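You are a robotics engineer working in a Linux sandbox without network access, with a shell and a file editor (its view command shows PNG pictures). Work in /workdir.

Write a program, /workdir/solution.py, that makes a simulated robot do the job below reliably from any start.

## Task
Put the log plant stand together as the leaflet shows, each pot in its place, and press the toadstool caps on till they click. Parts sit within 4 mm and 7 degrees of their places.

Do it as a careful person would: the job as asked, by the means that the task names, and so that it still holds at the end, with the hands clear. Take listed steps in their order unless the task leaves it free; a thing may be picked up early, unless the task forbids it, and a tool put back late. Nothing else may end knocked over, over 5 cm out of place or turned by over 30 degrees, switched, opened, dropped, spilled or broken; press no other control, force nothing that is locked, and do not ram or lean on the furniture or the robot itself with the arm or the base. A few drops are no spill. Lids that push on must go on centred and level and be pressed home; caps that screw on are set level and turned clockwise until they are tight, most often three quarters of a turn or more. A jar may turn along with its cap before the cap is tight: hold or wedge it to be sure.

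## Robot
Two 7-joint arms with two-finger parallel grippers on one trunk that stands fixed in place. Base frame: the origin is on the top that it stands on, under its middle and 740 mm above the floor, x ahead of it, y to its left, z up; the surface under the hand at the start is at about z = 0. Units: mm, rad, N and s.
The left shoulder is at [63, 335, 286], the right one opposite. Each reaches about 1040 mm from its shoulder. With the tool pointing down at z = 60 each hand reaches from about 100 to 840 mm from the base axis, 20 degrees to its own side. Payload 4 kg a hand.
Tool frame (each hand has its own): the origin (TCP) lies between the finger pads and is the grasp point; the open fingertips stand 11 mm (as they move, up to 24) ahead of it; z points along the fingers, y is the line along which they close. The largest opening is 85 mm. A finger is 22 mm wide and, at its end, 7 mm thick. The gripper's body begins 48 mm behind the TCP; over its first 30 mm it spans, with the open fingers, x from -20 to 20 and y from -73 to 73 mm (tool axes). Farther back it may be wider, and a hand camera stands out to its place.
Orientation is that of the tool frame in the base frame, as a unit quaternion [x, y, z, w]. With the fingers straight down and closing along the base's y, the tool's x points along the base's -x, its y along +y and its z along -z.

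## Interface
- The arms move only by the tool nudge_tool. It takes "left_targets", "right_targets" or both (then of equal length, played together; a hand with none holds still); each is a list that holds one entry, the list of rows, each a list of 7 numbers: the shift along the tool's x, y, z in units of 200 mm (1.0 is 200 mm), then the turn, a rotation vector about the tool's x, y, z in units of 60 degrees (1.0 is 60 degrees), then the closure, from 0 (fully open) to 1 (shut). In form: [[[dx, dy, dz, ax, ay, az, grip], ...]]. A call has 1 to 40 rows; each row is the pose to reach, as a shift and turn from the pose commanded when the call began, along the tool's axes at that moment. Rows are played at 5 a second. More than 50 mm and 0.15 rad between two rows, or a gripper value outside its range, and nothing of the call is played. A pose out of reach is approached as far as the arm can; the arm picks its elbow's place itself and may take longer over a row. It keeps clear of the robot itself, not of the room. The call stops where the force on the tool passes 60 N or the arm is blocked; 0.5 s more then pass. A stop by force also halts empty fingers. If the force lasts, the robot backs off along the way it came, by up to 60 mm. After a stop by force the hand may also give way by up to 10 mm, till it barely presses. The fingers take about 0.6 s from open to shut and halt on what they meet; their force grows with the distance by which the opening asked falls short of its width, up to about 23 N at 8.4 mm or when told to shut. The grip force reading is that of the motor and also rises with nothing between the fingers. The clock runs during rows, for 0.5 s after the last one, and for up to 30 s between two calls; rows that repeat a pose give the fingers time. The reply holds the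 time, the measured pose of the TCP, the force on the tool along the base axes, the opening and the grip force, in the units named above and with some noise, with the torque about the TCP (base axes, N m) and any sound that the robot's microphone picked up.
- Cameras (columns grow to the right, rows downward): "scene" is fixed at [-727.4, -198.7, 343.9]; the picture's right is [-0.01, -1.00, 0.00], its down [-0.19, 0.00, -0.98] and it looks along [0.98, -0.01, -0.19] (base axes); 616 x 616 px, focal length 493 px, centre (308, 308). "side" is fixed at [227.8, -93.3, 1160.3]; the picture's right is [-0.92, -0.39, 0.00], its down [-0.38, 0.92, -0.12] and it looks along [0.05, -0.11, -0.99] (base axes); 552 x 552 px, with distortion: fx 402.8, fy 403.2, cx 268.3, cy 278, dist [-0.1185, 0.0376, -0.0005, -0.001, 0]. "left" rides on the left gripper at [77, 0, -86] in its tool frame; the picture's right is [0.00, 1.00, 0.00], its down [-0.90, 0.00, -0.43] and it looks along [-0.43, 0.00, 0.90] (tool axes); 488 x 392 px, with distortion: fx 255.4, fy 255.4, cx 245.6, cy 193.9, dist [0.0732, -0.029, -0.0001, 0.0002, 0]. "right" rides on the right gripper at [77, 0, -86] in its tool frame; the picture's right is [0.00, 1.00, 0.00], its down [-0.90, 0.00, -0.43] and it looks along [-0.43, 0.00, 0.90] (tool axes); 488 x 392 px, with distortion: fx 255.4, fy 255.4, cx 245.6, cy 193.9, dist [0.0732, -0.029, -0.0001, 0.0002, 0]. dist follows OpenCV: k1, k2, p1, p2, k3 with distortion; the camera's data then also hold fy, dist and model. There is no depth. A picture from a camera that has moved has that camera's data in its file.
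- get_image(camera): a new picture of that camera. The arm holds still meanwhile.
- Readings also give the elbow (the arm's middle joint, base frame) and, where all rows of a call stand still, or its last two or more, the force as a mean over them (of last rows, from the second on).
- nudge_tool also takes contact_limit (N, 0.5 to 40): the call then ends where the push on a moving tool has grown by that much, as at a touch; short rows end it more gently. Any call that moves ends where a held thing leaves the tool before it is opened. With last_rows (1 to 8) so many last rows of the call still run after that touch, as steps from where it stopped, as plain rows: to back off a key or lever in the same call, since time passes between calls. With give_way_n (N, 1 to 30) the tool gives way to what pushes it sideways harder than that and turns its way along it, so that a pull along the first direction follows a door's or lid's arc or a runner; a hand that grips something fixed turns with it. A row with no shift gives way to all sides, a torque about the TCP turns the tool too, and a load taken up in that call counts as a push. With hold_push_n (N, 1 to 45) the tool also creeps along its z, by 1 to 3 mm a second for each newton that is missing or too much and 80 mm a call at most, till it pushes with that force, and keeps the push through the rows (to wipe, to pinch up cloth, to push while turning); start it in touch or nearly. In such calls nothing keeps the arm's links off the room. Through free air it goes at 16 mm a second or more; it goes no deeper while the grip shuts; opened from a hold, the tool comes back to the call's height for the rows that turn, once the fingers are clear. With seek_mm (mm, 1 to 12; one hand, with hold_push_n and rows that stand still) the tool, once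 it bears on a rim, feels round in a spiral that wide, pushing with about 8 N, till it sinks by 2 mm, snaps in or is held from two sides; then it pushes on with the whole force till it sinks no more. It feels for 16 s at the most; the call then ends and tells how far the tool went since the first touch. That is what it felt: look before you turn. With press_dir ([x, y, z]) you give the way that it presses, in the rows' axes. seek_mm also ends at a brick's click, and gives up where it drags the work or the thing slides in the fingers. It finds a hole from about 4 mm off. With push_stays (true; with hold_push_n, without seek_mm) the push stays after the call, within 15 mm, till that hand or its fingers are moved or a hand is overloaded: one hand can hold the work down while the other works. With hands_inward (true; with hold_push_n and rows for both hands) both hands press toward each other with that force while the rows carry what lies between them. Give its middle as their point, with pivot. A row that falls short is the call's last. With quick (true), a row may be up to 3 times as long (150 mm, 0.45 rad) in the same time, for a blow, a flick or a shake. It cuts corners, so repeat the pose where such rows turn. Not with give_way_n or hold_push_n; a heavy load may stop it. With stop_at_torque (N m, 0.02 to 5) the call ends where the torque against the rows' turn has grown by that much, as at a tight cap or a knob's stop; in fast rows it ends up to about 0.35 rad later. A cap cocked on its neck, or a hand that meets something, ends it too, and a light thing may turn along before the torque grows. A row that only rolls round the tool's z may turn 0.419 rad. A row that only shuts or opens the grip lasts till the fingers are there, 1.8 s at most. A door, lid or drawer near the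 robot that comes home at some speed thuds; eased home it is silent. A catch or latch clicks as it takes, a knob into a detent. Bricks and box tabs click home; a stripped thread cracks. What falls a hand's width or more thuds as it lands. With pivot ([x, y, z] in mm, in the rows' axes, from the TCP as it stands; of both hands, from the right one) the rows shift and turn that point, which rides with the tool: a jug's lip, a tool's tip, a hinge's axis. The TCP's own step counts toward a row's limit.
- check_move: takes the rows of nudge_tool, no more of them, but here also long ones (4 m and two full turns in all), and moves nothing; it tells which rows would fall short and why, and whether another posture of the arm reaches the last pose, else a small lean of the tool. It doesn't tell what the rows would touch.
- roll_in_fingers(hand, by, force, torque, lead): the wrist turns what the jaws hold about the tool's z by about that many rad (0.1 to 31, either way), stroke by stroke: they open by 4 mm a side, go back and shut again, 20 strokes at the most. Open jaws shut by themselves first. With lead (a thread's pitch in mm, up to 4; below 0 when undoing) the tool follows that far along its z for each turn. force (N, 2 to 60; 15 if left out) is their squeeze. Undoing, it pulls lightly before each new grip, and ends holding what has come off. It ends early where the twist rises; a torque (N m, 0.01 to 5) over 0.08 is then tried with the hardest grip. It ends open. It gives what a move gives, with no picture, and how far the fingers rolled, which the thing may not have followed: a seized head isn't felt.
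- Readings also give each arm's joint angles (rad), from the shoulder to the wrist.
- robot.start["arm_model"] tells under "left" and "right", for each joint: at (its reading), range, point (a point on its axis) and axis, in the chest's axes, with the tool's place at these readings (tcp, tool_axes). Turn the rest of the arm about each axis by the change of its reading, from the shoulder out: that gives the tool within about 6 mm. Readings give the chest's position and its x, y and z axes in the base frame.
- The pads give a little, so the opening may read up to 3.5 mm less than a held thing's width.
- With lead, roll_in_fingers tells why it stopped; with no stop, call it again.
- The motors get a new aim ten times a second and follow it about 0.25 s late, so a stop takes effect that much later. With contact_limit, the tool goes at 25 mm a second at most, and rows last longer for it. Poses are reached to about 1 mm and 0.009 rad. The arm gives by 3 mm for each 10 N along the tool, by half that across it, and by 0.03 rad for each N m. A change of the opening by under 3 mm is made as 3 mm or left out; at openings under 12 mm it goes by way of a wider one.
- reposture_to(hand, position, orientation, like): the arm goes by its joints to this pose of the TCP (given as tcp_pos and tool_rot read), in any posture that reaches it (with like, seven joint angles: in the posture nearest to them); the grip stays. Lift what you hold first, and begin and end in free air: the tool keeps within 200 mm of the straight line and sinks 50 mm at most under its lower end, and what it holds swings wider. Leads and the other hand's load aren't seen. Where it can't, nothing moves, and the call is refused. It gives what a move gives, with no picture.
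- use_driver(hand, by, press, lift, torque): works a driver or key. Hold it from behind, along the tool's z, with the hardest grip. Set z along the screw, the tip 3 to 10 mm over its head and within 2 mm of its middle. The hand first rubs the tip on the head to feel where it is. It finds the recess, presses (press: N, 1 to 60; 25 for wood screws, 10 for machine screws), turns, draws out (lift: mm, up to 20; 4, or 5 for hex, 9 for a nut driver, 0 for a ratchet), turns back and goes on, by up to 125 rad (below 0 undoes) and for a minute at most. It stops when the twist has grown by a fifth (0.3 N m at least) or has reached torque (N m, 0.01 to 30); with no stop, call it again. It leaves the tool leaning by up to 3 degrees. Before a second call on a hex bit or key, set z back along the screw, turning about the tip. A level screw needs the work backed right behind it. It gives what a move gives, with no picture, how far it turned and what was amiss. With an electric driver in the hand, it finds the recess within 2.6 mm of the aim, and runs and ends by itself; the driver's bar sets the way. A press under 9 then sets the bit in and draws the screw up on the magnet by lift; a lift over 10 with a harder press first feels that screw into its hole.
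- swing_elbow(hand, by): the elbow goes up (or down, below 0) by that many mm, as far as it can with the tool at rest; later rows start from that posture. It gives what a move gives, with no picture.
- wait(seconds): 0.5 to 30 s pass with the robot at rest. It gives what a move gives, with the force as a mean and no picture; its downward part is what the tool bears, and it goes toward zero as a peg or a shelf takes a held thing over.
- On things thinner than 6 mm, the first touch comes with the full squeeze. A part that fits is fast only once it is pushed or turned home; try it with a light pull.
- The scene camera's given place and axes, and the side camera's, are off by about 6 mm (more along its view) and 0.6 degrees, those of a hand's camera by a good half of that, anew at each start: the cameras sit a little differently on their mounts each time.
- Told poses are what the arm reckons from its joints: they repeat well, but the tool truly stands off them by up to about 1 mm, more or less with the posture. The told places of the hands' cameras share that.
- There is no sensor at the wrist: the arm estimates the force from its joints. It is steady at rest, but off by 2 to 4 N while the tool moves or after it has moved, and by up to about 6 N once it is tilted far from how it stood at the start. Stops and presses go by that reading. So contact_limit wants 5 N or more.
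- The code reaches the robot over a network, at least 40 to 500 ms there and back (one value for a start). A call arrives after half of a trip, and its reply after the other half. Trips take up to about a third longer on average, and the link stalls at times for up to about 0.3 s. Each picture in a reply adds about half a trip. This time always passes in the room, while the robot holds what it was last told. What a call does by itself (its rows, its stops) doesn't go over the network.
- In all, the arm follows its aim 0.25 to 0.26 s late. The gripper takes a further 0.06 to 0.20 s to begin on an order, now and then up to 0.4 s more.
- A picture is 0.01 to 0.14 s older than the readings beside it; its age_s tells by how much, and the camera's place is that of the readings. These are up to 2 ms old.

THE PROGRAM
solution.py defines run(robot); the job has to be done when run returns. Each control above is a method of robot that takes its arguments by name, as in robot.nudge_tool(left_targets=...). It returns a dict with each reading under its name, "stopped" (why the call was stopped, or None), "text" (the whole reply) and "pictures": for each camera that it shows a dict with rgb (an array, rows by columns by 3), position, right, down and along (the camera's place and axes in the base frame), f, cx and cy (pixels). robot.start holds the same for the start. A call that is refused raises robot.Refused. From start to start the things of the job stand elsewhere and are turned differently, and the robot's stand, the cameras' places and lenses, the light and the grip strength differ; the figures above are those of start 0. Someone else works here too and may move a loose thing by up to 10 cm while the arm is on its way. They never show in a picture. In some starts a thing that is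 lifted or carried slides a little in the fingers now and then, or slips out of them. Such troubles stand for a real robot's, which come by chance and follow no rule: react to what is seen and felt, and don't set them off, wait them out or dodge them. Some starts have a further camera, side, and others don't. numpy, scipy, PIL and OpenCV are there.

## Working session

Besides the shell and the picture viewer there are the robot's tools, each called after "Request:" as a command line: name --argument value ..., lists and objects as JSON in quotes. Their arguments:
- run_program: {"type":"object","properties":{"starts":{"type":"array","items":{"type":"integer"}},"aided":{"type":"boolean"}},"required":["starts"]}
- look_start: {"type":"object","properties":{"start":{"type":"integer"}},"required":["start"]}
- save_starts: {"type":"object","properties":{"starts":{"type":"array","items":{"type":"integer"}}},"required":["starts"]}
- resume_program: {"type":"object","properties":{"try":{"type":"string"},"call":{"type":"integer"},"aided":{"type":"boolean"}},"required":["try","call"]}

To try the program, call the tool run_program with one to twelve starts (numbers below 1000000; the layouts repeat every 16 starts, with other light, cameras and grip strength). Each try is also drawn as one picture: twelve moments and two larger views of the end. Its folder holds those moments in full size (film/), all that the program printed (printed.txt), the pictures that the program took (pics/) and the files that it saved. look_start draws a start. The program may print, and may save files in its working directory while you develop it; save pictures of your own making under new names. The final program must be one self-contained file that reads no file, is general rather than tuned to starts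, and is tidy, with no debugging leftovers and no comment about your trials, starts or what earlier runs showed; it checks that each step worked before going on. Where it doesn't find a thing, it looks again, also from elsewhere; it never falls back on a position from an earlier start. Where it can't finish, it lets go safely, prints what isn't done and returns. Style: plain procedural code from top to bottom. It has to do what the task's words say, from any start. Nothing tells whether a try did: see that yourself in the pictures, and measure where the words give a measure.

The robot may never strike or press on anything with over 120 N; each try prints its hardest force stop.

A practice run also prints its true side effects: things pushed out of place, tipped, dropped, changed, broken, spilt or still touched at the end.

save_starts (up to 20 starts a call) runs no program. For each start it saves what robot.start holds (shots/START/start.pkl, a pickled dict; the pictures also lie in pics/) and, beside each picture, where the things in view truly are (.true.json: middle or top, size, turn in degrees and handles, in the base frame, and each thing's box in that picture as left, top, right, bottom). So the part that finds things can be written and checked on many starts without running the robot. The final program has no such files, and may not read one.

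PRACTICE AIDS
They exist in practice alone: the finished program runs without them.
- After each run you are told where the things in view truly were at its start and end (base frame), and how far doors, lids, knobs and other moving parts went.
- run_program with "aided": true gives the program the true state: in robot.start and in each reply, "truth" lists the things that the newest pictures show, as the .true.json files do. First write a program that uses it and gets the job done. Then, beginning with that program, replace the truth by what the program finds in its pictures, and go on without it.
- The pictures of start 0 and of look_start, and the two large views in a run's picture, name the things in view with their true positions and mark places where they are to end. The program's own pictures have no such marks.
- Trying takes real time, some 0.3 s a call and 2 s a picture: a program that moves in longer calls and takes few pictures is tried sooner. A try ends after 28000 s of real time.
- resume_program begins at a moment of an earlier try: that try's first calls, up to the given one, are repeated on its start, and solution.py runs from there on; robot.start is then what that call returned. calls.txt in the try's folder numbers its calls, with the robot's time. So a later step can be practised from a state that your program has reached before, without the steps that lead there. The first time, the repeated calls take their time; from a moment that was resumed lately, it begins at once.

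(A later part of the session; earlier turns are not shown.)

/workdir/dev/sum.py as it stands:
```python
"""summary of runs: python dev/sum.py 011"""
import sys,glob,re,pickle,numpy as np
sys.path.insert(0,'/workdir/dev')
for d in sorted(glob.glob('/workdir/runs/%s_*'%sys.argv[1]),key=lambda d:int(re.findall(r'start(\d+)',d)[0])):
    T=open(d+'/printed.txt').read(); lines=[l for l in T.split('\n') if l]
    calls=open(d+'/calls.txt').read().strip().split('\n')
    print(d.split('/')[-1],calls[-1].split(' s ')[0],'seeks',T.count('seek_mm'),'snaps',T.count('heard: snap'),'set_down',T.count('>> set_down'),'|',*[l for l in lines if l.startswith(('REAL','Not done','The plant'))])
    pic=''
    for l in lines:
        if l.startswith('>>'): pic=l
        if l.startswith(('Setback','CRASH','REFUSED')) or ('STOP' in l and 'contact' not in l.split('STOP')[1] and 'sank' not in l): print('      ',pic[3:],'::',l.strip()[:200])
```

Request:
run_program --starts '[116,110,119,101,106]' --aided true

```text
start 116: the program ran to its end; ended at 689 s after 477 calls; force stops 0; side effects: none; picture: runs/023_start116/film.png
truly, at the start (base frame, mm): trunk slab middle [293.0, -120.0, 22.0], turned -45.0 degrees; tall log middle [128.0, -231.0, 60.0], turned 164.0 degrees; log saucer middle [281.0, -335.0, 11.0], turned 112.0 degrees; orange pot middle [231.0, -255.0, 25.0], turned 69.0 degrees; medium log middle [235.0, 174.0, 42.0], turned -32.0 degrees; log saucer middle [547.0, -425.0, 11.0], turned -139.0 degrees; white pot middle [682.0, -233.0, 25.0], turned 106.0 degrees; short log middle [247.0, 76.0, 25.0], turned -66.0 degrees; log saucer middle [514.0, -201.0, 11.0], turned 158.0 degrees; blue pot middle [613.0, -365.0, 25.0], turned 18.0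 degrees; toadstool stalk middle [188.0, 2.0, 22.0], turned -139.0 degrees; toadstool stalk middle [311.0, 45.0, 22.0], turned 101.0 degrees; toadstool cap middle [117.0, 24.0, 10.0], turned -109.0 degrees; toadstool cap middle [353.0, 10.0, 10.0], turned 143.0 degrees; plant stand leaflet middle [505.0, 77.0, 133.0], turned -48.0 degrees
truly, at the end (base frame, mm): trunk slab middle [293.0, -120.0, 22.0], turned -45.0 degrees; tall log middle [289.0, -61.0, 87.0], turned 179.0 degrees; log saucer middle [259.0, -148.0, 78.0], turned 158.0 degrees; orange pot middle [289.0, -62.0, 176.0], turned 85.0 degrees; medium log middle [349.0, -132.0, 69.0], turned -62.0 degrees; log saucer middle [289.0, -61.0, 148.0], turned -34.0 degrees; white pot middle [350.0, -133.0, 141.0], turned 152.0 degrees; short log middle [259.0, -148.0, 52.0], turned -141.0 degrees; log saucer middle [349.0, -132.0, 113.0], turned 172.0 degrees; blue pot middle [260.0, -149.0, 106.0], turned 47.0 degrees; toadstool stalk middle [312.0, -200.0, 49.0], turned -139.0 degrees; toadstool stalk middle [214.0, -77.0, 49.0], turned 85.0 degrees; toadstool cap middle [312.0, -200.0, 73.0], turned -34.0 degrees; toadstool cap middle [214.0, -78.0, 74.0], turned 127.0 degrees; plant stand leaflet middle [505.0, 77.0, 133.0], turned -48.0 degrees

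start 110: the program ran to its end; ended at 647 s after 476 calls; force stops 0; side effects: none; picture: runs/023_start110/film.png
truly, at the start (base frame, mm): trunk slab middle [293.0, -120.0, 22.0], turned -45.0 degrees; tall log middle [181.0, -264.0, 60.0], turned -143.0 degrees; log saucer middle [626.0, -179.0, 11.0], turned 134.0 degrees; orange pot middle [530.0, -260.0, 25.0], turned 78.0 degrees; medium log middle [216.0, 152.0, 42.0], turned 55.0 degrees; log saucer middle [439.0, -243.0, 11.0], turned -44.0 degrees; white pot middle [451.0, -496.0, 25.0], turned 151.0 degrees; short log middle [8.0, 231.0, 25.0], turned -146.0 degrees; log saucer middle [364.0, -343.0, 11.0], turned 104.0 degrees; blue pot middle [274.0, -295.0, 25.0], turned 53.0 degrees; toadstool stalk middle [-28.0, 122.0, 22.0], turned -35.0 degrees; toadstool stalk middle [421.0, -73.0, 22.0], turned 47.0 degrees; toadstool cap middle [347.0, 26.0, 10.0], turned -166.0 degrees; toadstool cap middle [38.0, -172.0, 10.0], turned -75.0 degrees; plant stand leaflet middle [499.0, 84.0, 133.0], turned -45.0 degrees
truly, at the end (base frame, mm): trunk slab middle [293.0, -120.0, 22.0], turned -45.0 degrees; tall log middle [288.0, -61.0, 87.0], turned 172.0 degrees; log saucer middle [349.0, -132.0, 113.0], turned 149.0 degrees; orange pot middle [289.0, -60.0, 176.0], turned 137.0 degrees; medium log middle [348.0, -132.0, 69.0], turned -5.0 degrees; log saucer middle [258.0, -148.0, 78.0], turned -14.0 degrees; white pot middle [349.0, -131.0, 141.0], turned -131.0 degrees; short log middle [259.0, -147.0, 52.0], turned 109.0 degrees; log saucer middle [289.0, -60.0, 148.0], turned 164.0 degrees; blue pot middle [258.0, -147.0, 106.0], turned 53.0 degrees; toadstool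 stalk middle [312.0, -200.0, 49.0], turned -90.0 degrees; toadstool stalk middle [214.0, -77.0, 49.0], turned 1.0 degrees; toadstool cap middle [214.0, -77.0, 73.0], turned 179.0 degrees; toadstool cap middle [312.0, -200.0, 73.0], turned -52.0 degrees; plant stand leaflet middle [499.0, 84.0, 133.0], turned -45.0 degrees

start 119: the program ran to its end; ended at 843 s after 458 calls; force stops 0; side effects: none; picture: runs/023_start119/film.png
truly, at the start (base frame, mm): trunk slab middle [247.0, -142.0, 22.0], turned 33.0 degrees; tall log middle [239.0, 114.0, 60.0], turned 38.0 degrees; log saucer middle [356.0, -281.0, 11.0], turned -29.0 degrees; orange pot middle [488.0, -550.0, 25.0], turned -119.0 degrees; medium log middle [53.0, 172.0, 42.0], turned -141.0 degrees; log saucer middle [509.0, -183.0, 11.0], turned -78.0 degrees; white pot middle [519.0, -340.0, 25.0], turned -73.0 degrees; short log middle [107.0, 33.0, 25.0], turned -30.0 degrees; log saucer middle [659.0, -400.0, 11.0], turned -118.0 degrees; blue pot middle [659.0, -169.0, 25.0], turned 164.0 degrees; toadstool stalk middle [303.0, 83.0, 22.0], turned -137.0 degrees; toadstool stalk middle [120.0, 112.0, 22.0], turned -88.0 degrees; toadstool cap middle [100.0, -81.0, 10.0], turned 39.0 degrees; toadstool cap middle [175.0, 145.0, 10.0], turned -59.0 degrees; plant stand leaflet middle [497.0, 95.0, 133.0], turned -45.0 degrees
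truly, at the end (base frame, mm): trunk slab middle [247.0, -142.0, 22.0], turned 33.0 degrees; tall log middle [189.0, -134.0, 87.0], turned 8.0 degrees; log saucer middle [267.0, -182.0, 78.0], turned -44.0 degrees; orange pot middle [189.0, -135.0, 176.0], turned -14.0 degrees; medium log middle [272.0, -91.0, 69.0], turned 114.0 degrees; log saucer middle [272.0, -91.0, 113.0], turned -93.0 degrees; white pot middle [272.0, -90.0, 141.0], turned -13.0 degrees; short log middle [267.0, -182.0, 52.0], turned -28.0 degrees; log saucer middle [189.0, -134.0, 148.0], turned -148.0 degrees; blue pot middle [267.0, -181.0, 106.0], turned -76.0 degrees; toadstool stalk middle [189.0, -210.0, 49.0], turned 70.0 degrees; toadstool stalk middle [330.0, -141.0, 49.0], turned -163.0 degrees; toadstool cap middle [189.0, -210.0, 74.0], turned 55.0 degrees; toadstool cap middle [330.0, -141.0, 73.0], turned -149.0 degrees; plant stand leaflet middle [497.0, 95.0, 133.0], turned -45.0 degrees; medium cork ring middle [-120.0, 226.0, 8.0], turned -45.0 degrees

start 101: the program ran to its end; ended at 952 s after 645 calls; force stops 0; side effects: none; picture: runs/023_start101/film.png
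truly, at the start (base frame, mm): trunk slab middle [222.0, -190.0, 22.0], turned -45.0 degrees; tall log middle [110.0, -33.0, 60.0], turned -109.0 degrees; log saucer middle [274.0, -404.0, 11.0], turned -168.0 degrees; orange pot middle [431.0, -291.0, 25.0], turned 162.0 degrees; medium log middle [62.0, -236.0, 42.0], turned -28.0 degrees; log saucer middle [355.0, -342.0, 11.0], turned 98.0 degrees; white pot middle [630.0, -290.0, 25.0], turned 108.0 degrees; short log middle [167.0, 64.0, 25.0], turned -153.0 degrees; log saucer middle [520.0, -480.0, 11.0], turned 62.0 degrees; blue pot middle [527.0, -310.0, 25.0], turned -163.0 degrees; toadstool stalk middle [176.0, -346.0, 22.0], turned 19.0 degrees; toadstool stalk middle [358.0, -128.0, 22.0], turned -87.0 degrees; toadstool cap middle [49.0, 80.0, 10.0], turned 123.0 degrees; toadstool cap middle [119.0, 193.0, 10.0], turned 91.0 degrees; plant stand leaflet middle [420.0, 32.0, 133.0], turned -46.0 degrees
truly, at the end (base frame, mm): trunk slab middle [220.0, -188.0, 22.0], turned -46.0 degrees; tall log middle [216.0, -129.0, 87.0], turned -94.0 degrees; log saucer middle [216.0, -130.0, 148.0], turned -168.0 degrees; orange pot middle [216.0, -129.0, 176.0], turned -153.0 degrees; medium log middle [276.0, -202.0, 69.0], turned -13.0 degrees; log saucer middle [187.0, -216.0, 78.0], turned 53.0 degrees; white pot middle [276.0, -201.0, 141.0], turned -147.0 degrees; short log middle [186.0, -216.0, 52.0], turned -33.0 degrees; log saucer middle [276.0, -202.0, 113.0], turned 108.0 degrees; blue pot middle [186.0, -216.0, 106.0], turned -173.0 degrees; toadstool stalk middle [239.0, -269.0, 49.0], turned -12.0 degrees; toadstool stalk middle [142.0, -145.0, 49.0], turned -106.0 degrees; toadstool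 cap middle [239.0, -269.0, 73.0], turned 93.0 degrees; toadstool cap middle [142.0, -145.0, 73.0], turned -158.0 degrees; medium cork ring middle [-191.0, 156.0, 8.0], turned -45.0 degrees; two-way hub middle [-131.0, 244.0, 10.0], turned -45.0 degrees

start 106: the program ran to its end; ended at 649 s after 476 calls; force stops 0; side effects: none; picture: runs/023_start106/film.png
truly, at the start (base frame, mm): trunk slab middle [322.0, -292.0, 22.0], turned -90.0 degrees; tall log middle [474.0, -189.0, 60.0], turned 9.0 degrees; log saucer middle [466.0, -319.0, 11.0], turned 26.0 degrees; orange pot middle [391.0, -475.0, 25.0], turned -146.0 degrees; medium log middle [169.0, -138.0, 42.0], turned 2.0 degrees; log saucer middle [475.0, -633.0, 11.0], turned -179.0 degrees; white pot middle [177.0, -320.0, 25.0], turned -135.0 degrees; short log middle [256.0, -17.0, 25.0], turned 51.0 degrees; log saucer middle [268.0, -661.0, 11.0], turned -98.0 degrees; blue pot middle [305.0, -751.0, 25.0], turned 131.0 degrees; toadstool stalk middle [236.0, -142.0, 22.0], turned 156.0 degrees; toadstool stalk middle [470.0, -100.0, 22.0], turned -17.0 degrees; toadstool cap middle [400.0, -3.0, 10.0], turned 136.0 degrees; toadstool cap middle [387.0, -128.0, 10.0], turned -17.0 degrees; plant stand leaflet middle [624.0, -290.0, 133.0], turned -90.0 degrees
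truly, at the end (base frame, mm): trunk slab middle [323.0, -292.0, 22.0], turned -90.0 degrees; tall log middle [361.0, -247.0, 87.0], turned -6.0 degrees; log saucer middle [279.0, -288.0, 78.0], turned 11.0 degrees; orange pot middle [361.0, -246.0, 176.0], turned -116.0 degrees; medium log middle [353.0, -340.0, 69.0], turned 107.0 degrees; log saucer middle [361.0, -247.0, 148.0], turned -120.0 degrees; white pot middle [353.0, -340.0, 141.0], turned -106.0 degrees; short log middle [279.0, -287.0, 52.0], turned 36.0 degrees; log saucer middle [354.0, -340.0, 113.0], turned -53.0 degrees; blue pot middle [278.0, -287.0, 106.0], turned -34.0 degrees; toadstool stalk middle [279.0, -362.0, 49.0], turned -115.0 degrees; toadstool stalk middle [297.0, -206.0, 49.0], turned -31.0 degrees; toadstool cap middle [279.0, -362.0, 73.0], turned -149.0 degrees; toadstool cap middle [297.0, -206.0, 73.0], turned -32.0 degrees; plant stand leaflet middle [624.0, -290.0, 133.0], turned -90.0 degrees; medium cork ring middle [275.0, 245.0, 8.0], turned -90.0 degrees
```

```bash
cd /workdir; python dev/sum.py 023 2>&1 | cut -c1-220 | head -40; grep -n "seek_mm" runs/023_*/printed.txt | cut -c1-330
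```

```text
023_start101 645 951.7 seeks 3 snaps 2 set_down 0 | The plant stand is put together. REAL 772 CPU 66 pics 184 MB 326
       seat 0 left pic 33 :: Setback: the left hand did not get where it was sent
       fetch 10 ('blue pot', 'short', 81) pic 134 :: Setback: the blue pot is not where it was
023_start106 476 649.3 seeks 0 snaps 2 set_down 1 | The plant stand is put together. REAL 544 CPU 51 pics 144 MB 323
023_start110 476 647.0 seeks 2 snaps 2 set_down 0 | The plant stand is put together. REAL 560 CPU 49 pics 143 MB 327
023_start116 477 688.9 seeks 1 snaps 2 set_down 1 | The plant stand is put together. REAL 604 CPU 50 pics 153 MB 337
       seat 9 right pic 108 :: Setback: the saucer did not go onto its seat
023_start119 458 842.8 seeks 0 snaps 2 set_down 0 | The plant stand is put together. REAL 612 CPU 46 pics 139 MB 334
runs/023_start101/printed.txt:163:    135 nudge l 245.3 [140.8, -144.9, 52.4] F [13.2, 2.5, 7.4] gap 21.1 23.1  {'hold_push_n': 10, 'seek_mm': 4} ['the left tool went since the first touch: [-2.6, 3.7, -1.1]'] 
runs/023_start101/printed.txt:304:    241 nudge l 408.4 [248.1, -266.1, 55.6] F [1.5, 0.7, 1.5] gap 21.6 23.2  {'hold_push_n': 10, 'seek_mm': 4} ['the left tool went since the first touch: [0.0, 0.8, -9.6]'] STOP stopped in row 10 (left hand): it sank and bears again, or is held from two sides; the com
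runs/023_start101/printed.txt:350:    275 nudge r 470.2 [145.4, -141.6, 88.7] F [0.2, -1.7, 6.0] gap 38.1 22.9  {'hold_push_n': 10, 'seek_mm': 4} ['the right tool went since the first touch: [-0.2, -1.4, -1.8]'] 
runs/023_start110/printed.txt:291:    225 nudge l 352.7 [308.1, -198.4, 88.9] F [1.1, 0.0, 7.6] gap 38.1 27.8  {'hold_push_n': 10, 'seek_mm': 4} ['the left tool went since the first touch: [-3.2, 2.6, -5.6]'] 
runs/023_start110/printed.txt:351:    268 nudge r 410.2 [256.6, -139.4, 68.1] F [1.2, 0.9, -1.3] gap 34.3 30.0  {'hold_push_n': 10, 'seek_mm': 4} ['the right tool went since the first touch: [-1.1, 3.6, -15.9]'] STOP stopped in row 11 (right hand): it sank and bears again, or is held from two sides; the co
runs/023_start116/printed.txt:487:    349 nudge r 515.8 [286.0, -57.4, 168.7] F [-0.3, 2.9, 5.0] gap 57.7 31.0  {'hold_push_n': 10, 'seek_mm': 4} ['the right tool went since the first touch: [0.2, -0.5, 0.0]'] 
```

```bash
cd /workdir; ls; wc -l src/*.py; ls tries 2>/dev/null | tail -20
```

```text
dev
pics
runs
shots
solution.py
src
src_v1
src_v2
src_v3
src_v4
src_v5
src_v6
src_v7
src_v8
start0
view
  126 src/p0_head.py
  247 src/p1_arm.py
  241 src/p2_move.py
  149 src/p3a_view.py
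  135 src/p3b_model.py
  127 src/p3c_room.py
  108 src/p3d_parts.py
  206 src/p4_plan.py
  251 src/p5_stock.py
  299 src/p6_job.py
 1889 total
```

```bash
cd /workdir; cp -r src src_v9; cat src/p0_head.py src/p1_arm.py
```

```text
"""Puts the log plant stand together as its leaflet shows.

The hand cameras find the leaflet, the slab and the loose parts. Each part is then fetched by the hand that
reaches it best, measured in the fingers, felt onto its peg, pressed home and checked. Units: mm, rad, N.
"""
from types import SimpleNamespace

import cv2
import numpy as np
from scipy.interpolate import CubicSpline
from scipy.spatial.transform import Rotation

HANDS = ("left", "right")
LOGS = ("short log", "medium log", "tall log")
UP = np.array([0.0, 0.0, 1.0])
YAWS = np.radians(np.arange(0, 360, 15))
HEIGHTS = np.array([0, 15, 35, 60, 90, 125, 165, 210])
TILTS = np.radians([0, 15, -15, 30, -30, 45, -45, 60, 75])
MOST_TRIES = 20
BODY_MARGIN = 6
TRAVEL_MARGIN = 22
GENTLY = dict(step=5, contact_limit=10)
ANY_WAY = np.diag([4, 4, 4, 0.15, 0.15, 0])[:5]
JOINT_WEIGHTS = np.array([1, 1.2, 0.8, 1, 0.6, 0.7, 0.4])

# In the tool's frame: the camera, the edge of the box opposite it, and the middle of the view that the fingers leave free.
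CAMERA_AT = np.array([77.0, 0.0, -86.0])
HEEL_AT = np.array([-52.0, 0.0, -84.0])
FREE_SIGHT = np.array([-0.2, 0.0, 0.98])


def log_profile(height):
    return [(6.5, 0, "hole"), (18.5, 0, "tan"), (16.7, height + 0.4, "bark"), (6, height + 0.4, "tan"),
            (6, height + 8.3, "tan"), (0, height + 8.3, "tan")]


def pot_profile(colour):
    return [(16, 0, colour), (20, 25, colour), (22, 26, colour), (22, 38, colour), (18.8, 38, colour),
            (18.5, 36.5, "soil"), (11, 37, "soil"), (15, 44, "leaf"), (8, 48, "leaf"), (0, 49, "leaf")]


# The kit. A profile runs from the middle of a part's foot to its top: radius, height and colour up to there.
# width is what the jaws read on the part, grip how high above its foot the fingertips end, and socket how far it
# sinks onto its seat. rests gives the tilts at which it can rest, each with the merit of a fit beyond doubt.
LOG = dict(radius=18.5, width=35, socket=16, rests={0: 1.4, 91: 1.15})
POT = dict(radius=22.5, height=50, width=43.5, grip=22, socket=8, rests={0: 0.9, 78: 0.8})
SHAPES = {
    "stalk": dict(radius=11, height=44, width=21, grip=3, socket=16, rests={0: 0.65, 97: 0.7}, profile=[
        (10.2, 0, "cream"), (11.2, 6, "cream"), (10, 13, "cream"), (8, 24, "cream"), (7.4, 36.4, "cream"),
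        (3.5, 36.4, "cream"), (3.5, 43.6, "cream"), (0, 43.6, "cream")]),
    "cap": dict(radius=19.5, height=20, width=38, grip=1, socket=8, rests={0: 1.2, 90: 1.2, 180: 1}, profile=[
        (3.8, 0, "hole"), (17, 0, "cream"), (19.6, 2.5, "cream"), (19.8, 3.7, "red"), (19, 7.5, "red"), (17, 12, "red"),
        (13.4, 16.3, "red"), (8.6, 19, "red"), (0, 20, "red")]),
    "short log": dict(LOG, height=49, grip=14, profile=log_profile(40)),
    "medium log": dict(LOG, height=84, grip=45, profile=log_profile(75)),
    "tall log": dict(LOG, height=119, grip=80, profile=log_profile(110)),
    "saucer": dict(radius=29.5, height=22, width=57.5, grip=3, socket=9, rests={0: 1.5, 90: 1.3, 180: 1.8}, profile=[
        (6.5, 0, "hole"), (29, 0, "tan"), (28.7, 22.4, "bark"), (20, 22.4, "tan"), (18.5, 14, "tan"), (0, 14, "tan")]),
    "blue pot": dict(POT, profile=pot_profile("blue")),
    "white pot": dict(POT, rests={0: 0.6, 78: 0.55}, profile=pot_profile("white")),
    "orange pot": dict(POT, profile=pot_profile("orange")),
}

# The slab in its own frame: where its pale wood meets the bark (every 10 degrees), its leaf and its pegs.
SLAB_RADII = [111.6, 113.7, 111.7, 105.5, 98.9, 93.9, 90.9, 87.7, 83.9, 82.6, 84.6, 89.2, 94.1, 98.0, 102.4, 107.9,
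              113.0, 115.3, 112.5, 107.9, 103.7, 100.0, 95.6, 90.4, 86.2, 84.4, 84.2, 84.0, 83.0, 83.2, 86.2, 88.4,
              93.6, 98.1, 101.7, 107.1]
SLAB_LEAF = (32, -67)
SLAB_TOP = 27.0
PEGS = {"left": (-86.0, -25.4), "right": (69.9, -43.8), "short": (-4.9, -44.2), "medium": (47.9, 30.6), "tall": (-45.4, 38.1)}

# The leaflet's drawings, by which it is told: middle and half sizes across and up its sloping face, and darkness.
DRAWINGS = [(-150, 196, 46, 25, 1), (-48, 189, 46, 25, 0.5), (51, 186, 46, 25, 0.5), (152, 175, 46, 25, 0.5),
            (146, 212, 9, 26, 1), (-151, 38, 39, 22, 0.55), (-158, 78, 10, 30, 0.7), (-49, 37, 37, 20, 0.5),
            (-55, 78, 9, 30, 0.7), (51, 48, 46, 25, 1), (44, 92, 13, 38, 1.2), (75, 80, 10, 20, 1),
            (152, 70, 44, 34, 1.1), (-70, 292, 130, 12, 0.6)]

# Colours as against the table top: hue in degrees, the range of saturation and that of log brightness.
COLOURS = {
    "tan": (61, 0.25, 0.55, -0.9, 1), "bark": (54, 0.25, 0.55, -3, -0.85), "red": (30, 0.65, 1.8, -3, 1),
    "cream": (70, 0.08, 0.15, -1, 1), "blue": (-115, 0.12, 0.8, -3, 1), "orange": (41, 0.3, 0.78, -3, 1),
    "white": (75, -0.06, 0.05, -1.1, 1), "soil": (95, 0, 0.3, -3, -0.9), "leaf": (145, 0.22, 0.6, -3, 1),
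    "moss": (115, 0.3, 0.9, -3, 1), "hole": (70, -0.06, 0.2, -3, -0.35),
}

# The leaflet's steps in their order: the part, the peg over which it goes, and its foot's height there.
STEPS = [
    ("stalk", "left", 27), ("stalk", "right", 27),
    ("cap", "left", 63), ("cap", "right", 63),
    ("short log", "short", 27), ("medium log", "medium", 27), ("tall log", "tall", 27),
    ("saucer", "short", 67), ("saucer", "medium", 102), ("saucer", "tall", 137),
    ("blue pot", "short", 81), ("white pot", "medium", 116), ("orange pot", "tall", 151),
]


# ---------------------------------------------------------------- geometry

def unit(v):
    return v / np.maximum(np.linalg.norm(v, axis=-1, keepdims=True), 1e-9)


def about_z(angle):
    return Rotation.from_rotvec(np.multiply.outer(angle, UP)).as_matrix()


def tool_down(yaw, tilt=0.0):
    """The tool's axes, fingers down, turned by yaw and leant by tilt about the line of closing."""
    lean = Rotation.from_rotvec(np.multiply.outer(tilt, [0.0, 1.0, 0.0])).as_matrix()
    return about_z(yaw) @ np.diag([-1.0, 1.0, -1.0]) @ lean


def on_table(pose, xy, z=0.0):
    """Points given in the frame of a thing that stands at pose (x, y, yaw), in the base frame."""
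    xy = np.asarray(xy, float)
    c, s = np.cos(pose[2]), np.sin(pose[2])
    x, y = pose[0] + c * xy[..., 0] - s * xy[..., 1], pose[1] + s * xy[..., 0] + c * xy[..., 1]
    return np.stack([x, y, np.broadcast_to(z, x.shape)], -1)


def in_frame(pose, points):
    return (points - [pose[0], pose[1], 0.0]) @ about_z(pose[2])


def tip_ahead(gap):
    """How far the fingertips stand ahead of the TCP at this opening."""
    return min(24.0, 11 + np.sqrt(57.15 ** 2 - (gap / 2 - 5) ** 2) - 43.1)


# ---------------------------------------------------------------- the arms' kinematics

def make_arm(start, hand):
    model = start["arm_model"][hand]
    origin, chest = np.array(start["chest position"]), np.array(start["chest axes"]).T
    axes = unit(np.array(model["axis"]) @ chest.T)
    cross = np.array([np.cross(np.eye(3), a) for a in axes])
    arm = SimpleNamespace(
        hand=hand, at=np.array(model["at"]), low=np.array(model["range"])[:, 0], high=np.array(model["range"])[:, 1],
        points=np.array(model["point"]) @ chest.T + origin, axes=axes, cross=cross, cross2=cross @ cross,
        tcp=chest @ model["tcp"] + origin, tool=Rotation.from_matrix(chest @ np.array(model["tool_axes"]).T).as_matrix(),
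        closure=0.0, held=None, errand=None, clear_z=0.0, bumps=[], mount=np.zeros(6), white=np.full(3, 160.0))
    tcp, tool, points, axes = (a[0] for a in forward(arm, np.zeros(7)))
    arm.signs = np.sign([axes[j, 1 if j % 2 else 2] for j in range(7)])
    arm.stretched = tool
    arm.shoulder = np.array([*points[0, :2], points[1, 2]])
    arm.lengths = np.diff([points[1, 2], points[3, 2], points[5, 2], tcp[2]])
    return arm


def forward(arm, q):
    """For each row of joint angles: the TCP, the tool's axes, and a point on each joint and its axis."""
    turn = np.atleast_2d(q) - arm.at
    n = len(turn)
    rot, shift = np.tile(np.eye(3), (n, 1, 1)), np.zeros((n, 3))
    points, axes = np.empty((n, 7, 3)), np.empty((n, 7, 3))
    for j in range(7):
        points[:, j], axes[:, j] = rot @ arm.points[j] + shift, rot @ arm.axes[j]
        angle = turn[:, j, None, None]
        rot = rot @ (np.eye(3) + np.sin(angle) * arm.cross[j] + (1 - np.cos(angle)) * arm.cross2[j])
        shift = points[:, j] - rot @ arm.points[j]
    return rot @ arm.tcp + shift, rot @ arm.tool, points, axes


def follow(arm, q, position, tool, rounds=4):
    """The joint angles with which the arm gets from q to a pose nearby, and whether it gets there."""
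    q = np.array(np.atleast_2d(q), float)
    for _ in range(rounds):
        tcp, rot, points, axes = forward(arm, q)
        miss = np.hstack([(position - tcp) / 300, Rotation.from_matrix(tool @ rot.transpose(0, 2, 1)).as_rotvec()])
        jac = np.concatenate([np.cross(axes, tcp[:, None] - points) / 300, axes], 2)
        step = (jac @ np.linalg.solve(jac.transpose(0, 2, 1) @ jac + 1e-4 * np.eye(6), miss[..., None]))[..., 0]
        q += step / np.maximum(1, np.abs(step).max(1, keepdims=True) / 0.4)
    return q, np.linalg.norm(miss, axis=1) < 0.003


def joint_room(arm, q):
    return np.minimum(q - arm.low, arm.high - q).min(-1)


def bearing(arm, q):
    """How straight down the tool points and how straight up the elbow stands, as cosines."""
    _, tool, points, _ = forward(arm, q)
    line = points[:, 5] - points[:, 1]
    return -tool[:, 2, 2], np.sum(unit(np.cross(line, points[:, 3] - points[:, 1])) * unit(np.cross(line, UP)), 1)


def postures(arm, positions, tools, swivels=np.radians([0, -20, 20, -40, 40, -62, 62])):
    """Postures for these poses, with the elbow swung to several places; gives them and their poses' numbers."""
    upper, fore, hand = arm.lengths
    which = np.repeat(np.arange(len(positions)), len(swivels))
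    swivel = np.tile(swivels, len(positions))[:, None]
    line = positions[which] - hand * tools[which, :, 2] - arm.shoulder
    span = np.linalg.norm(line, axis=1, keepdims=True)
    near = (span[:, 0] > 235) & (span[:, 0] < upper + fore - 8)
    which, swivel, line, span = which[near], swivel[near], unit(line[near]), span[near]
    if not len(which):
        return np.zeros((0, 7)), which
    above = unit(UP - line * line[:, 2:])
    along = (upper ** 2 - fore ** 2 + span ** 2) / (2 * span)
    elbow = along * line + np.sqrt(upper ** 2 - along ** 2) * (np.cos(swivel) * above + np.sin(swivel) * np.cross(line, above))
    z, onward = unit(elbow), unit(line * span - elbow)
    bend = arm.signs[3] * np.arccos(np.sum(z * onward, 1))
    y = arm.signs[3] * unit(np.cross(z, onward))
    upper_axes = np.stack([np.cross(y, z), y, z], -1)
    fore_axes = upper_axes @ Rotation.from_rotvec(np.outer(bend, [0, 1, 0])).as_matrix()
    wrist_axes = fore_axes.transpose(0, 2, 1) @ tools[which] @ arm.stretched.T
    q = np.column_stack([zyz_angles(upper_axes), bend, zyz_angles(wrist_axes)])
    for j in (0, 4):
        twin = q.copy()
        twin[:, j:j + 3] = twin[:, j:j + 3] * [1, -1, 1] + [np.pi, 0, np.pi]
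        q, which = np.vstack([q, twin]), np.tile(which, 2)
    q, reached = follow(arm, q * arm.signs, positions[which], tools[which], 5)
    q = (q + np.pi) % (2 * np.pi) - np.pi
    good = reached & (joint_room(arm, q) > 0.06)
    return q[good], which[good]


def zyz_angles(rot):
    return np.column_stack([np.arctan2(rot[:, 1, 2], rot[:, 0, 2]), np.arccos(np.clip(rot[:, 2, 2], -1, 1)),
                            np.arctan2(rot[:, 2, 1], -rot[:, 2, 0])])


# ---------------------------------------------------------------- clearances

def hand_balls(gap, held=None):
    """Balls (x, y, z, radius, in the tool's frame) that fill the hand and what it holds."""
    tip, y = tip_ahead(gap), gap / 2
    side = [(x, y + 3.5, tip - back, 4) for x in (-7, 0, 7) for back in (4, 12)]
    side += [(x, y + 7, tip - back, 7) for x in (-5, 5) for back in (22, 34)]
    for x in (-5, 5):
        side += [(x, y + 17, tip - 52, 16), (x, y / 2 + 36, tip / 2 - 69, 16), (x, 46 + y / 4, -86, 16)]
    side += [(0, 14, -71, 23), (58, 28, -152, 21), (-38, 9, -97, 16), (-38, 9, -111, 16)]
    balls = side + [(x, -y, z, r) for x, y, z, r in side]
    balls += [(0, 0, -105, 42), (0, 0, -137, 42), (0, 0, -175, 45), (0, 0, -215, 45),
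              (85, 0, -97, 21), (52, 0, -108, 13), (62, 0, -152, 21)]
    return np.array(balls + ([] if held is None else part_balls(held)), float)


def part_balls(part):
    shape = SHAPES[part.kind]
    size = min(shape["radius"], shape["height"] / 2)
    layer = [np.zeros(3)] if size == shape["radius"] else circle(part.axis, shape["radius"] - size, 8)
    heights = np.linspace(size, shape["height"] - size, int(shape["height"] / size) - 1)
    return [(*(part.foot + z * part.axis + out), size) for z in heights for out in layer]


def circle(axis, radius, count):
    a = unit(np.cross(axis, [1.0, 0.0, 0.0] if abs(axis[0]) < 0.7 else [0.0, 1.0, 0.0]))
    angles = np.arange(count)[:, None] * 2 * np.pi / count
    return radius * (np.cos(angles) * a + np.sin(angles) * np.cross(axis, a))


def link_balls(points):
    """Centres and radii of the balls that fill an arm from its shoulder to its wrist."""
    shoulder, elbow, wrist, flange = points[:, 1], points[:, 3], points[:, 5], points[:, 6]
    centres = [shoulder + t * (elbow - shoulder) for t in np.linspace(0, 1, 8)]
    centres += [elbow + t * (wrist - elbow) for t in np.linspace(0, 1, 7)[1:]] + [wrist + 0.3 * (flange - wrist)]
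    return np.stack(centres, 1), np.array([72, 66, 56, 52, 52, 56, 66, 72, 66, 54, 48, 48, 58, 64, 56.0])


def to_cylinder(points, foot, axis, radius, height):
    offset = points - foot
    along = offset @ axis
    out = np.sqrt(np.maximum(np.sum(offset * offset, -1) - along ** 2, 0)) - radius
    over = np.maximum(along - height, -along)
    return np.hypot(np.maximum(out, 0), np.maximum(over, 0)) + np.minimum(np.maximum(out, over), 0)


def to_box(points, low, high):
    out = np.maximum(np.array(low) - points, points - np.array(high))
    return np.linalg.norm(np.maximum(out, 0), axis=-1) + np.minimum(out.max(-1), 0)


def to_mast(points):
    return np.minimum.reduce([
        to_cylinder(points, np.zeros(3), UP, 50, 88), to_box(points, (-90, -28, 88), (74, 28, 105)),
        to_cylinder(points, np.array([-90.0, 0, 88]), UP, 39, 30),
        to_cylinder(points, np.array([-5.0, 0, 95]), unit(np.array([-0.25, 0, 1])), 19, 800),
        to_box(points, (-270, -70, 810), (-110, 70, 970))])


def to_leaflet(job, points):
    x, y, z = np.moveaxis(in_frame(job.leaflet, points), -1, 0)
    return np.hypot(np.maximum(np.abs(x) - 211, 0), np.maximum(np.maximum(0.5 * z - 0.866 * (y + 101), z - 267), -1e-9))


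def to_slab(job, points):
    x, y, z = np.moveaxis(in_frame(job.slab, points), -1, 0)
    out = (np.hypot(x / 121, y / 92) - 1) * 92
    return np.hypot(np.maximum(out, 0), np.maximum(z - SLAB_TOP, 0)) + np.minimum(np.maximum(out, z - SLAB_TOP), 0)


def to_room(job, points):
    """How far these points are from the walls, the cupboard, the other kit on the bench, the leaflet and the mast."""
    x, y, z = np.moveaxis(in_frame(job.wall, points), -1, 0)
    other_kit = np.maximum(np.minimum(x + 800, np.maximum(x + 600, 0.5 * z - 0.866 * (y + 230))), z - 280)
    return np.minimum.reduce([-y - job.wall_doubt * (np.abs(x) + 250), 740 - x, y + 1250, 1050 - z, np.maximum(230 - x, y + 890),
                              other_kit, to_leaflet(job, points), to_mast(points)])


def to_part(points, part):
    return to_cylinder(points, part.foot, part.axis, SHAPES[part.kind]["radius"], SHAPES[part.kind]["height"])


def to_work(job, points, but=()):
    """How far these points are from the slab, its pegs and the parts."""
    gap = np.full(points.shape[:-1], 200.0)
    low = points[..., 2] < 340
    near = points[low]
    gaps = [gap[low]] + [to_part(near, part) for part in job.parts if not any(part is b for b in but)]
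    if job.slab is not None:
        gaps += [to_cylinder(near, on_table(job.slab, peg, SLAB_TOP), UP, 6, 15) for peg in PEGS.values()]
        if not any(job.slab is b for b in but):
            gaps.append(to_slab(job, near))
    gap[low] = np.minimum.reduce(gaps)
    return gap


def to_robot(job, points):
    return np.minimum.reduce([to_cylinder(points, arm.shoulder * [1, 1, 0], UP, 52, 290) for arm in job.arms.values()])


def from_bench_edge(job, points):
    return in_frame(job.wall, points)[..., 1] + 800


def hand_clearance(job, positions, tools, balls, floor, but=()):
    """The least distance between the hand and its surroundings, down to the floor's height, at each of these poses."""
    centres = positions[:, None] + balls[:, :3] @ tools.transpose(0, 2, 1)
    fixed = np.minimum(to_robot(job, centres), to_room(job, centres)) - np.clip(balls[:, 3] - 4, 0, BODY_MARGIN)
    return (np.minimum.reduce([to_work(job, centres, but), fixed, centres[..., 2] - floor]) - balls[:, 3]).min(1)


def arm_balls(arm, q, balls):
    """Centres and radii of the links' balls, followed by those of the hand's larger balls."""
    tcp, tool, points, _ = forward(arm, q)
    links, radii = link_balls(points)
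    big = balls[balls[:, 3] > 9]
    return np.concatenate([links, tcp[:, None] + big[:, :3] @ tool.transpose(0, 2, 1)], 1), np.append(radii, big[:, 3])


def other_arm(job, arm):
    return job.arms[HANDS[arm.hand == "left"]]


def arms_apart(arm, q, balls, other):
    return ball_gap(*arm_balls(arm, q, balls), *arm_balls(other, other.q, hand_balls(other.gap, other.held)))


def arm_clearance(job, arm, q, balls, alone=False):
    """The least distance of the arm's links from the room, and of arm and hand from the rest of the robot.

    With alone, the other arm counts only up to its shoulder, as it can make way."""
    centres, radii = arm_balls(arm, q, balls)
    links = centres[:, 2:15]
    room = np.minimum.reduce([to_room(job, links), to_work(job, links), links[..., 2] - job.floor + 35])
    room = (room - radii[2:15]).min(1) - 12
    own = ball_gap(centres[:, 13:], radii[13:], centres[:, :4], radii[:4]) - BODY_MARGIN
    other = other_arm(job, arm)
    if alone:
        across = ball_gap(centres, radii, other.shoulder + [[[0, 0, 0], [0, 0, 120], [0, 0, 240]]], np.array([85, 85, 70]))
    else:
        across = arms_apart(arm, q, balls, other)
    return np.minimum.reduce([room, own, across - 20])


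def ball_gap(centres, radii, others, other_radii):
    square = np.sum(centres ** 2, -1)[..., None] + np.sum(others ** 2, -1)[:, None] - 2 * centres @ others.transpose(0, 2, 1)
    return (np.sqrt(np.maximum(square, 0)) - radii[:, None] - other_radii).min((1, 2))


def clearance(job, arm, q, balls, alone=False):
    tcp, tool, _, _ = forward(arm, q)
    return np.minimum(hand_clearance(job, tcp, tool, balls, job.floor), arm_clearance(job, arm, q, balls, alone))
```

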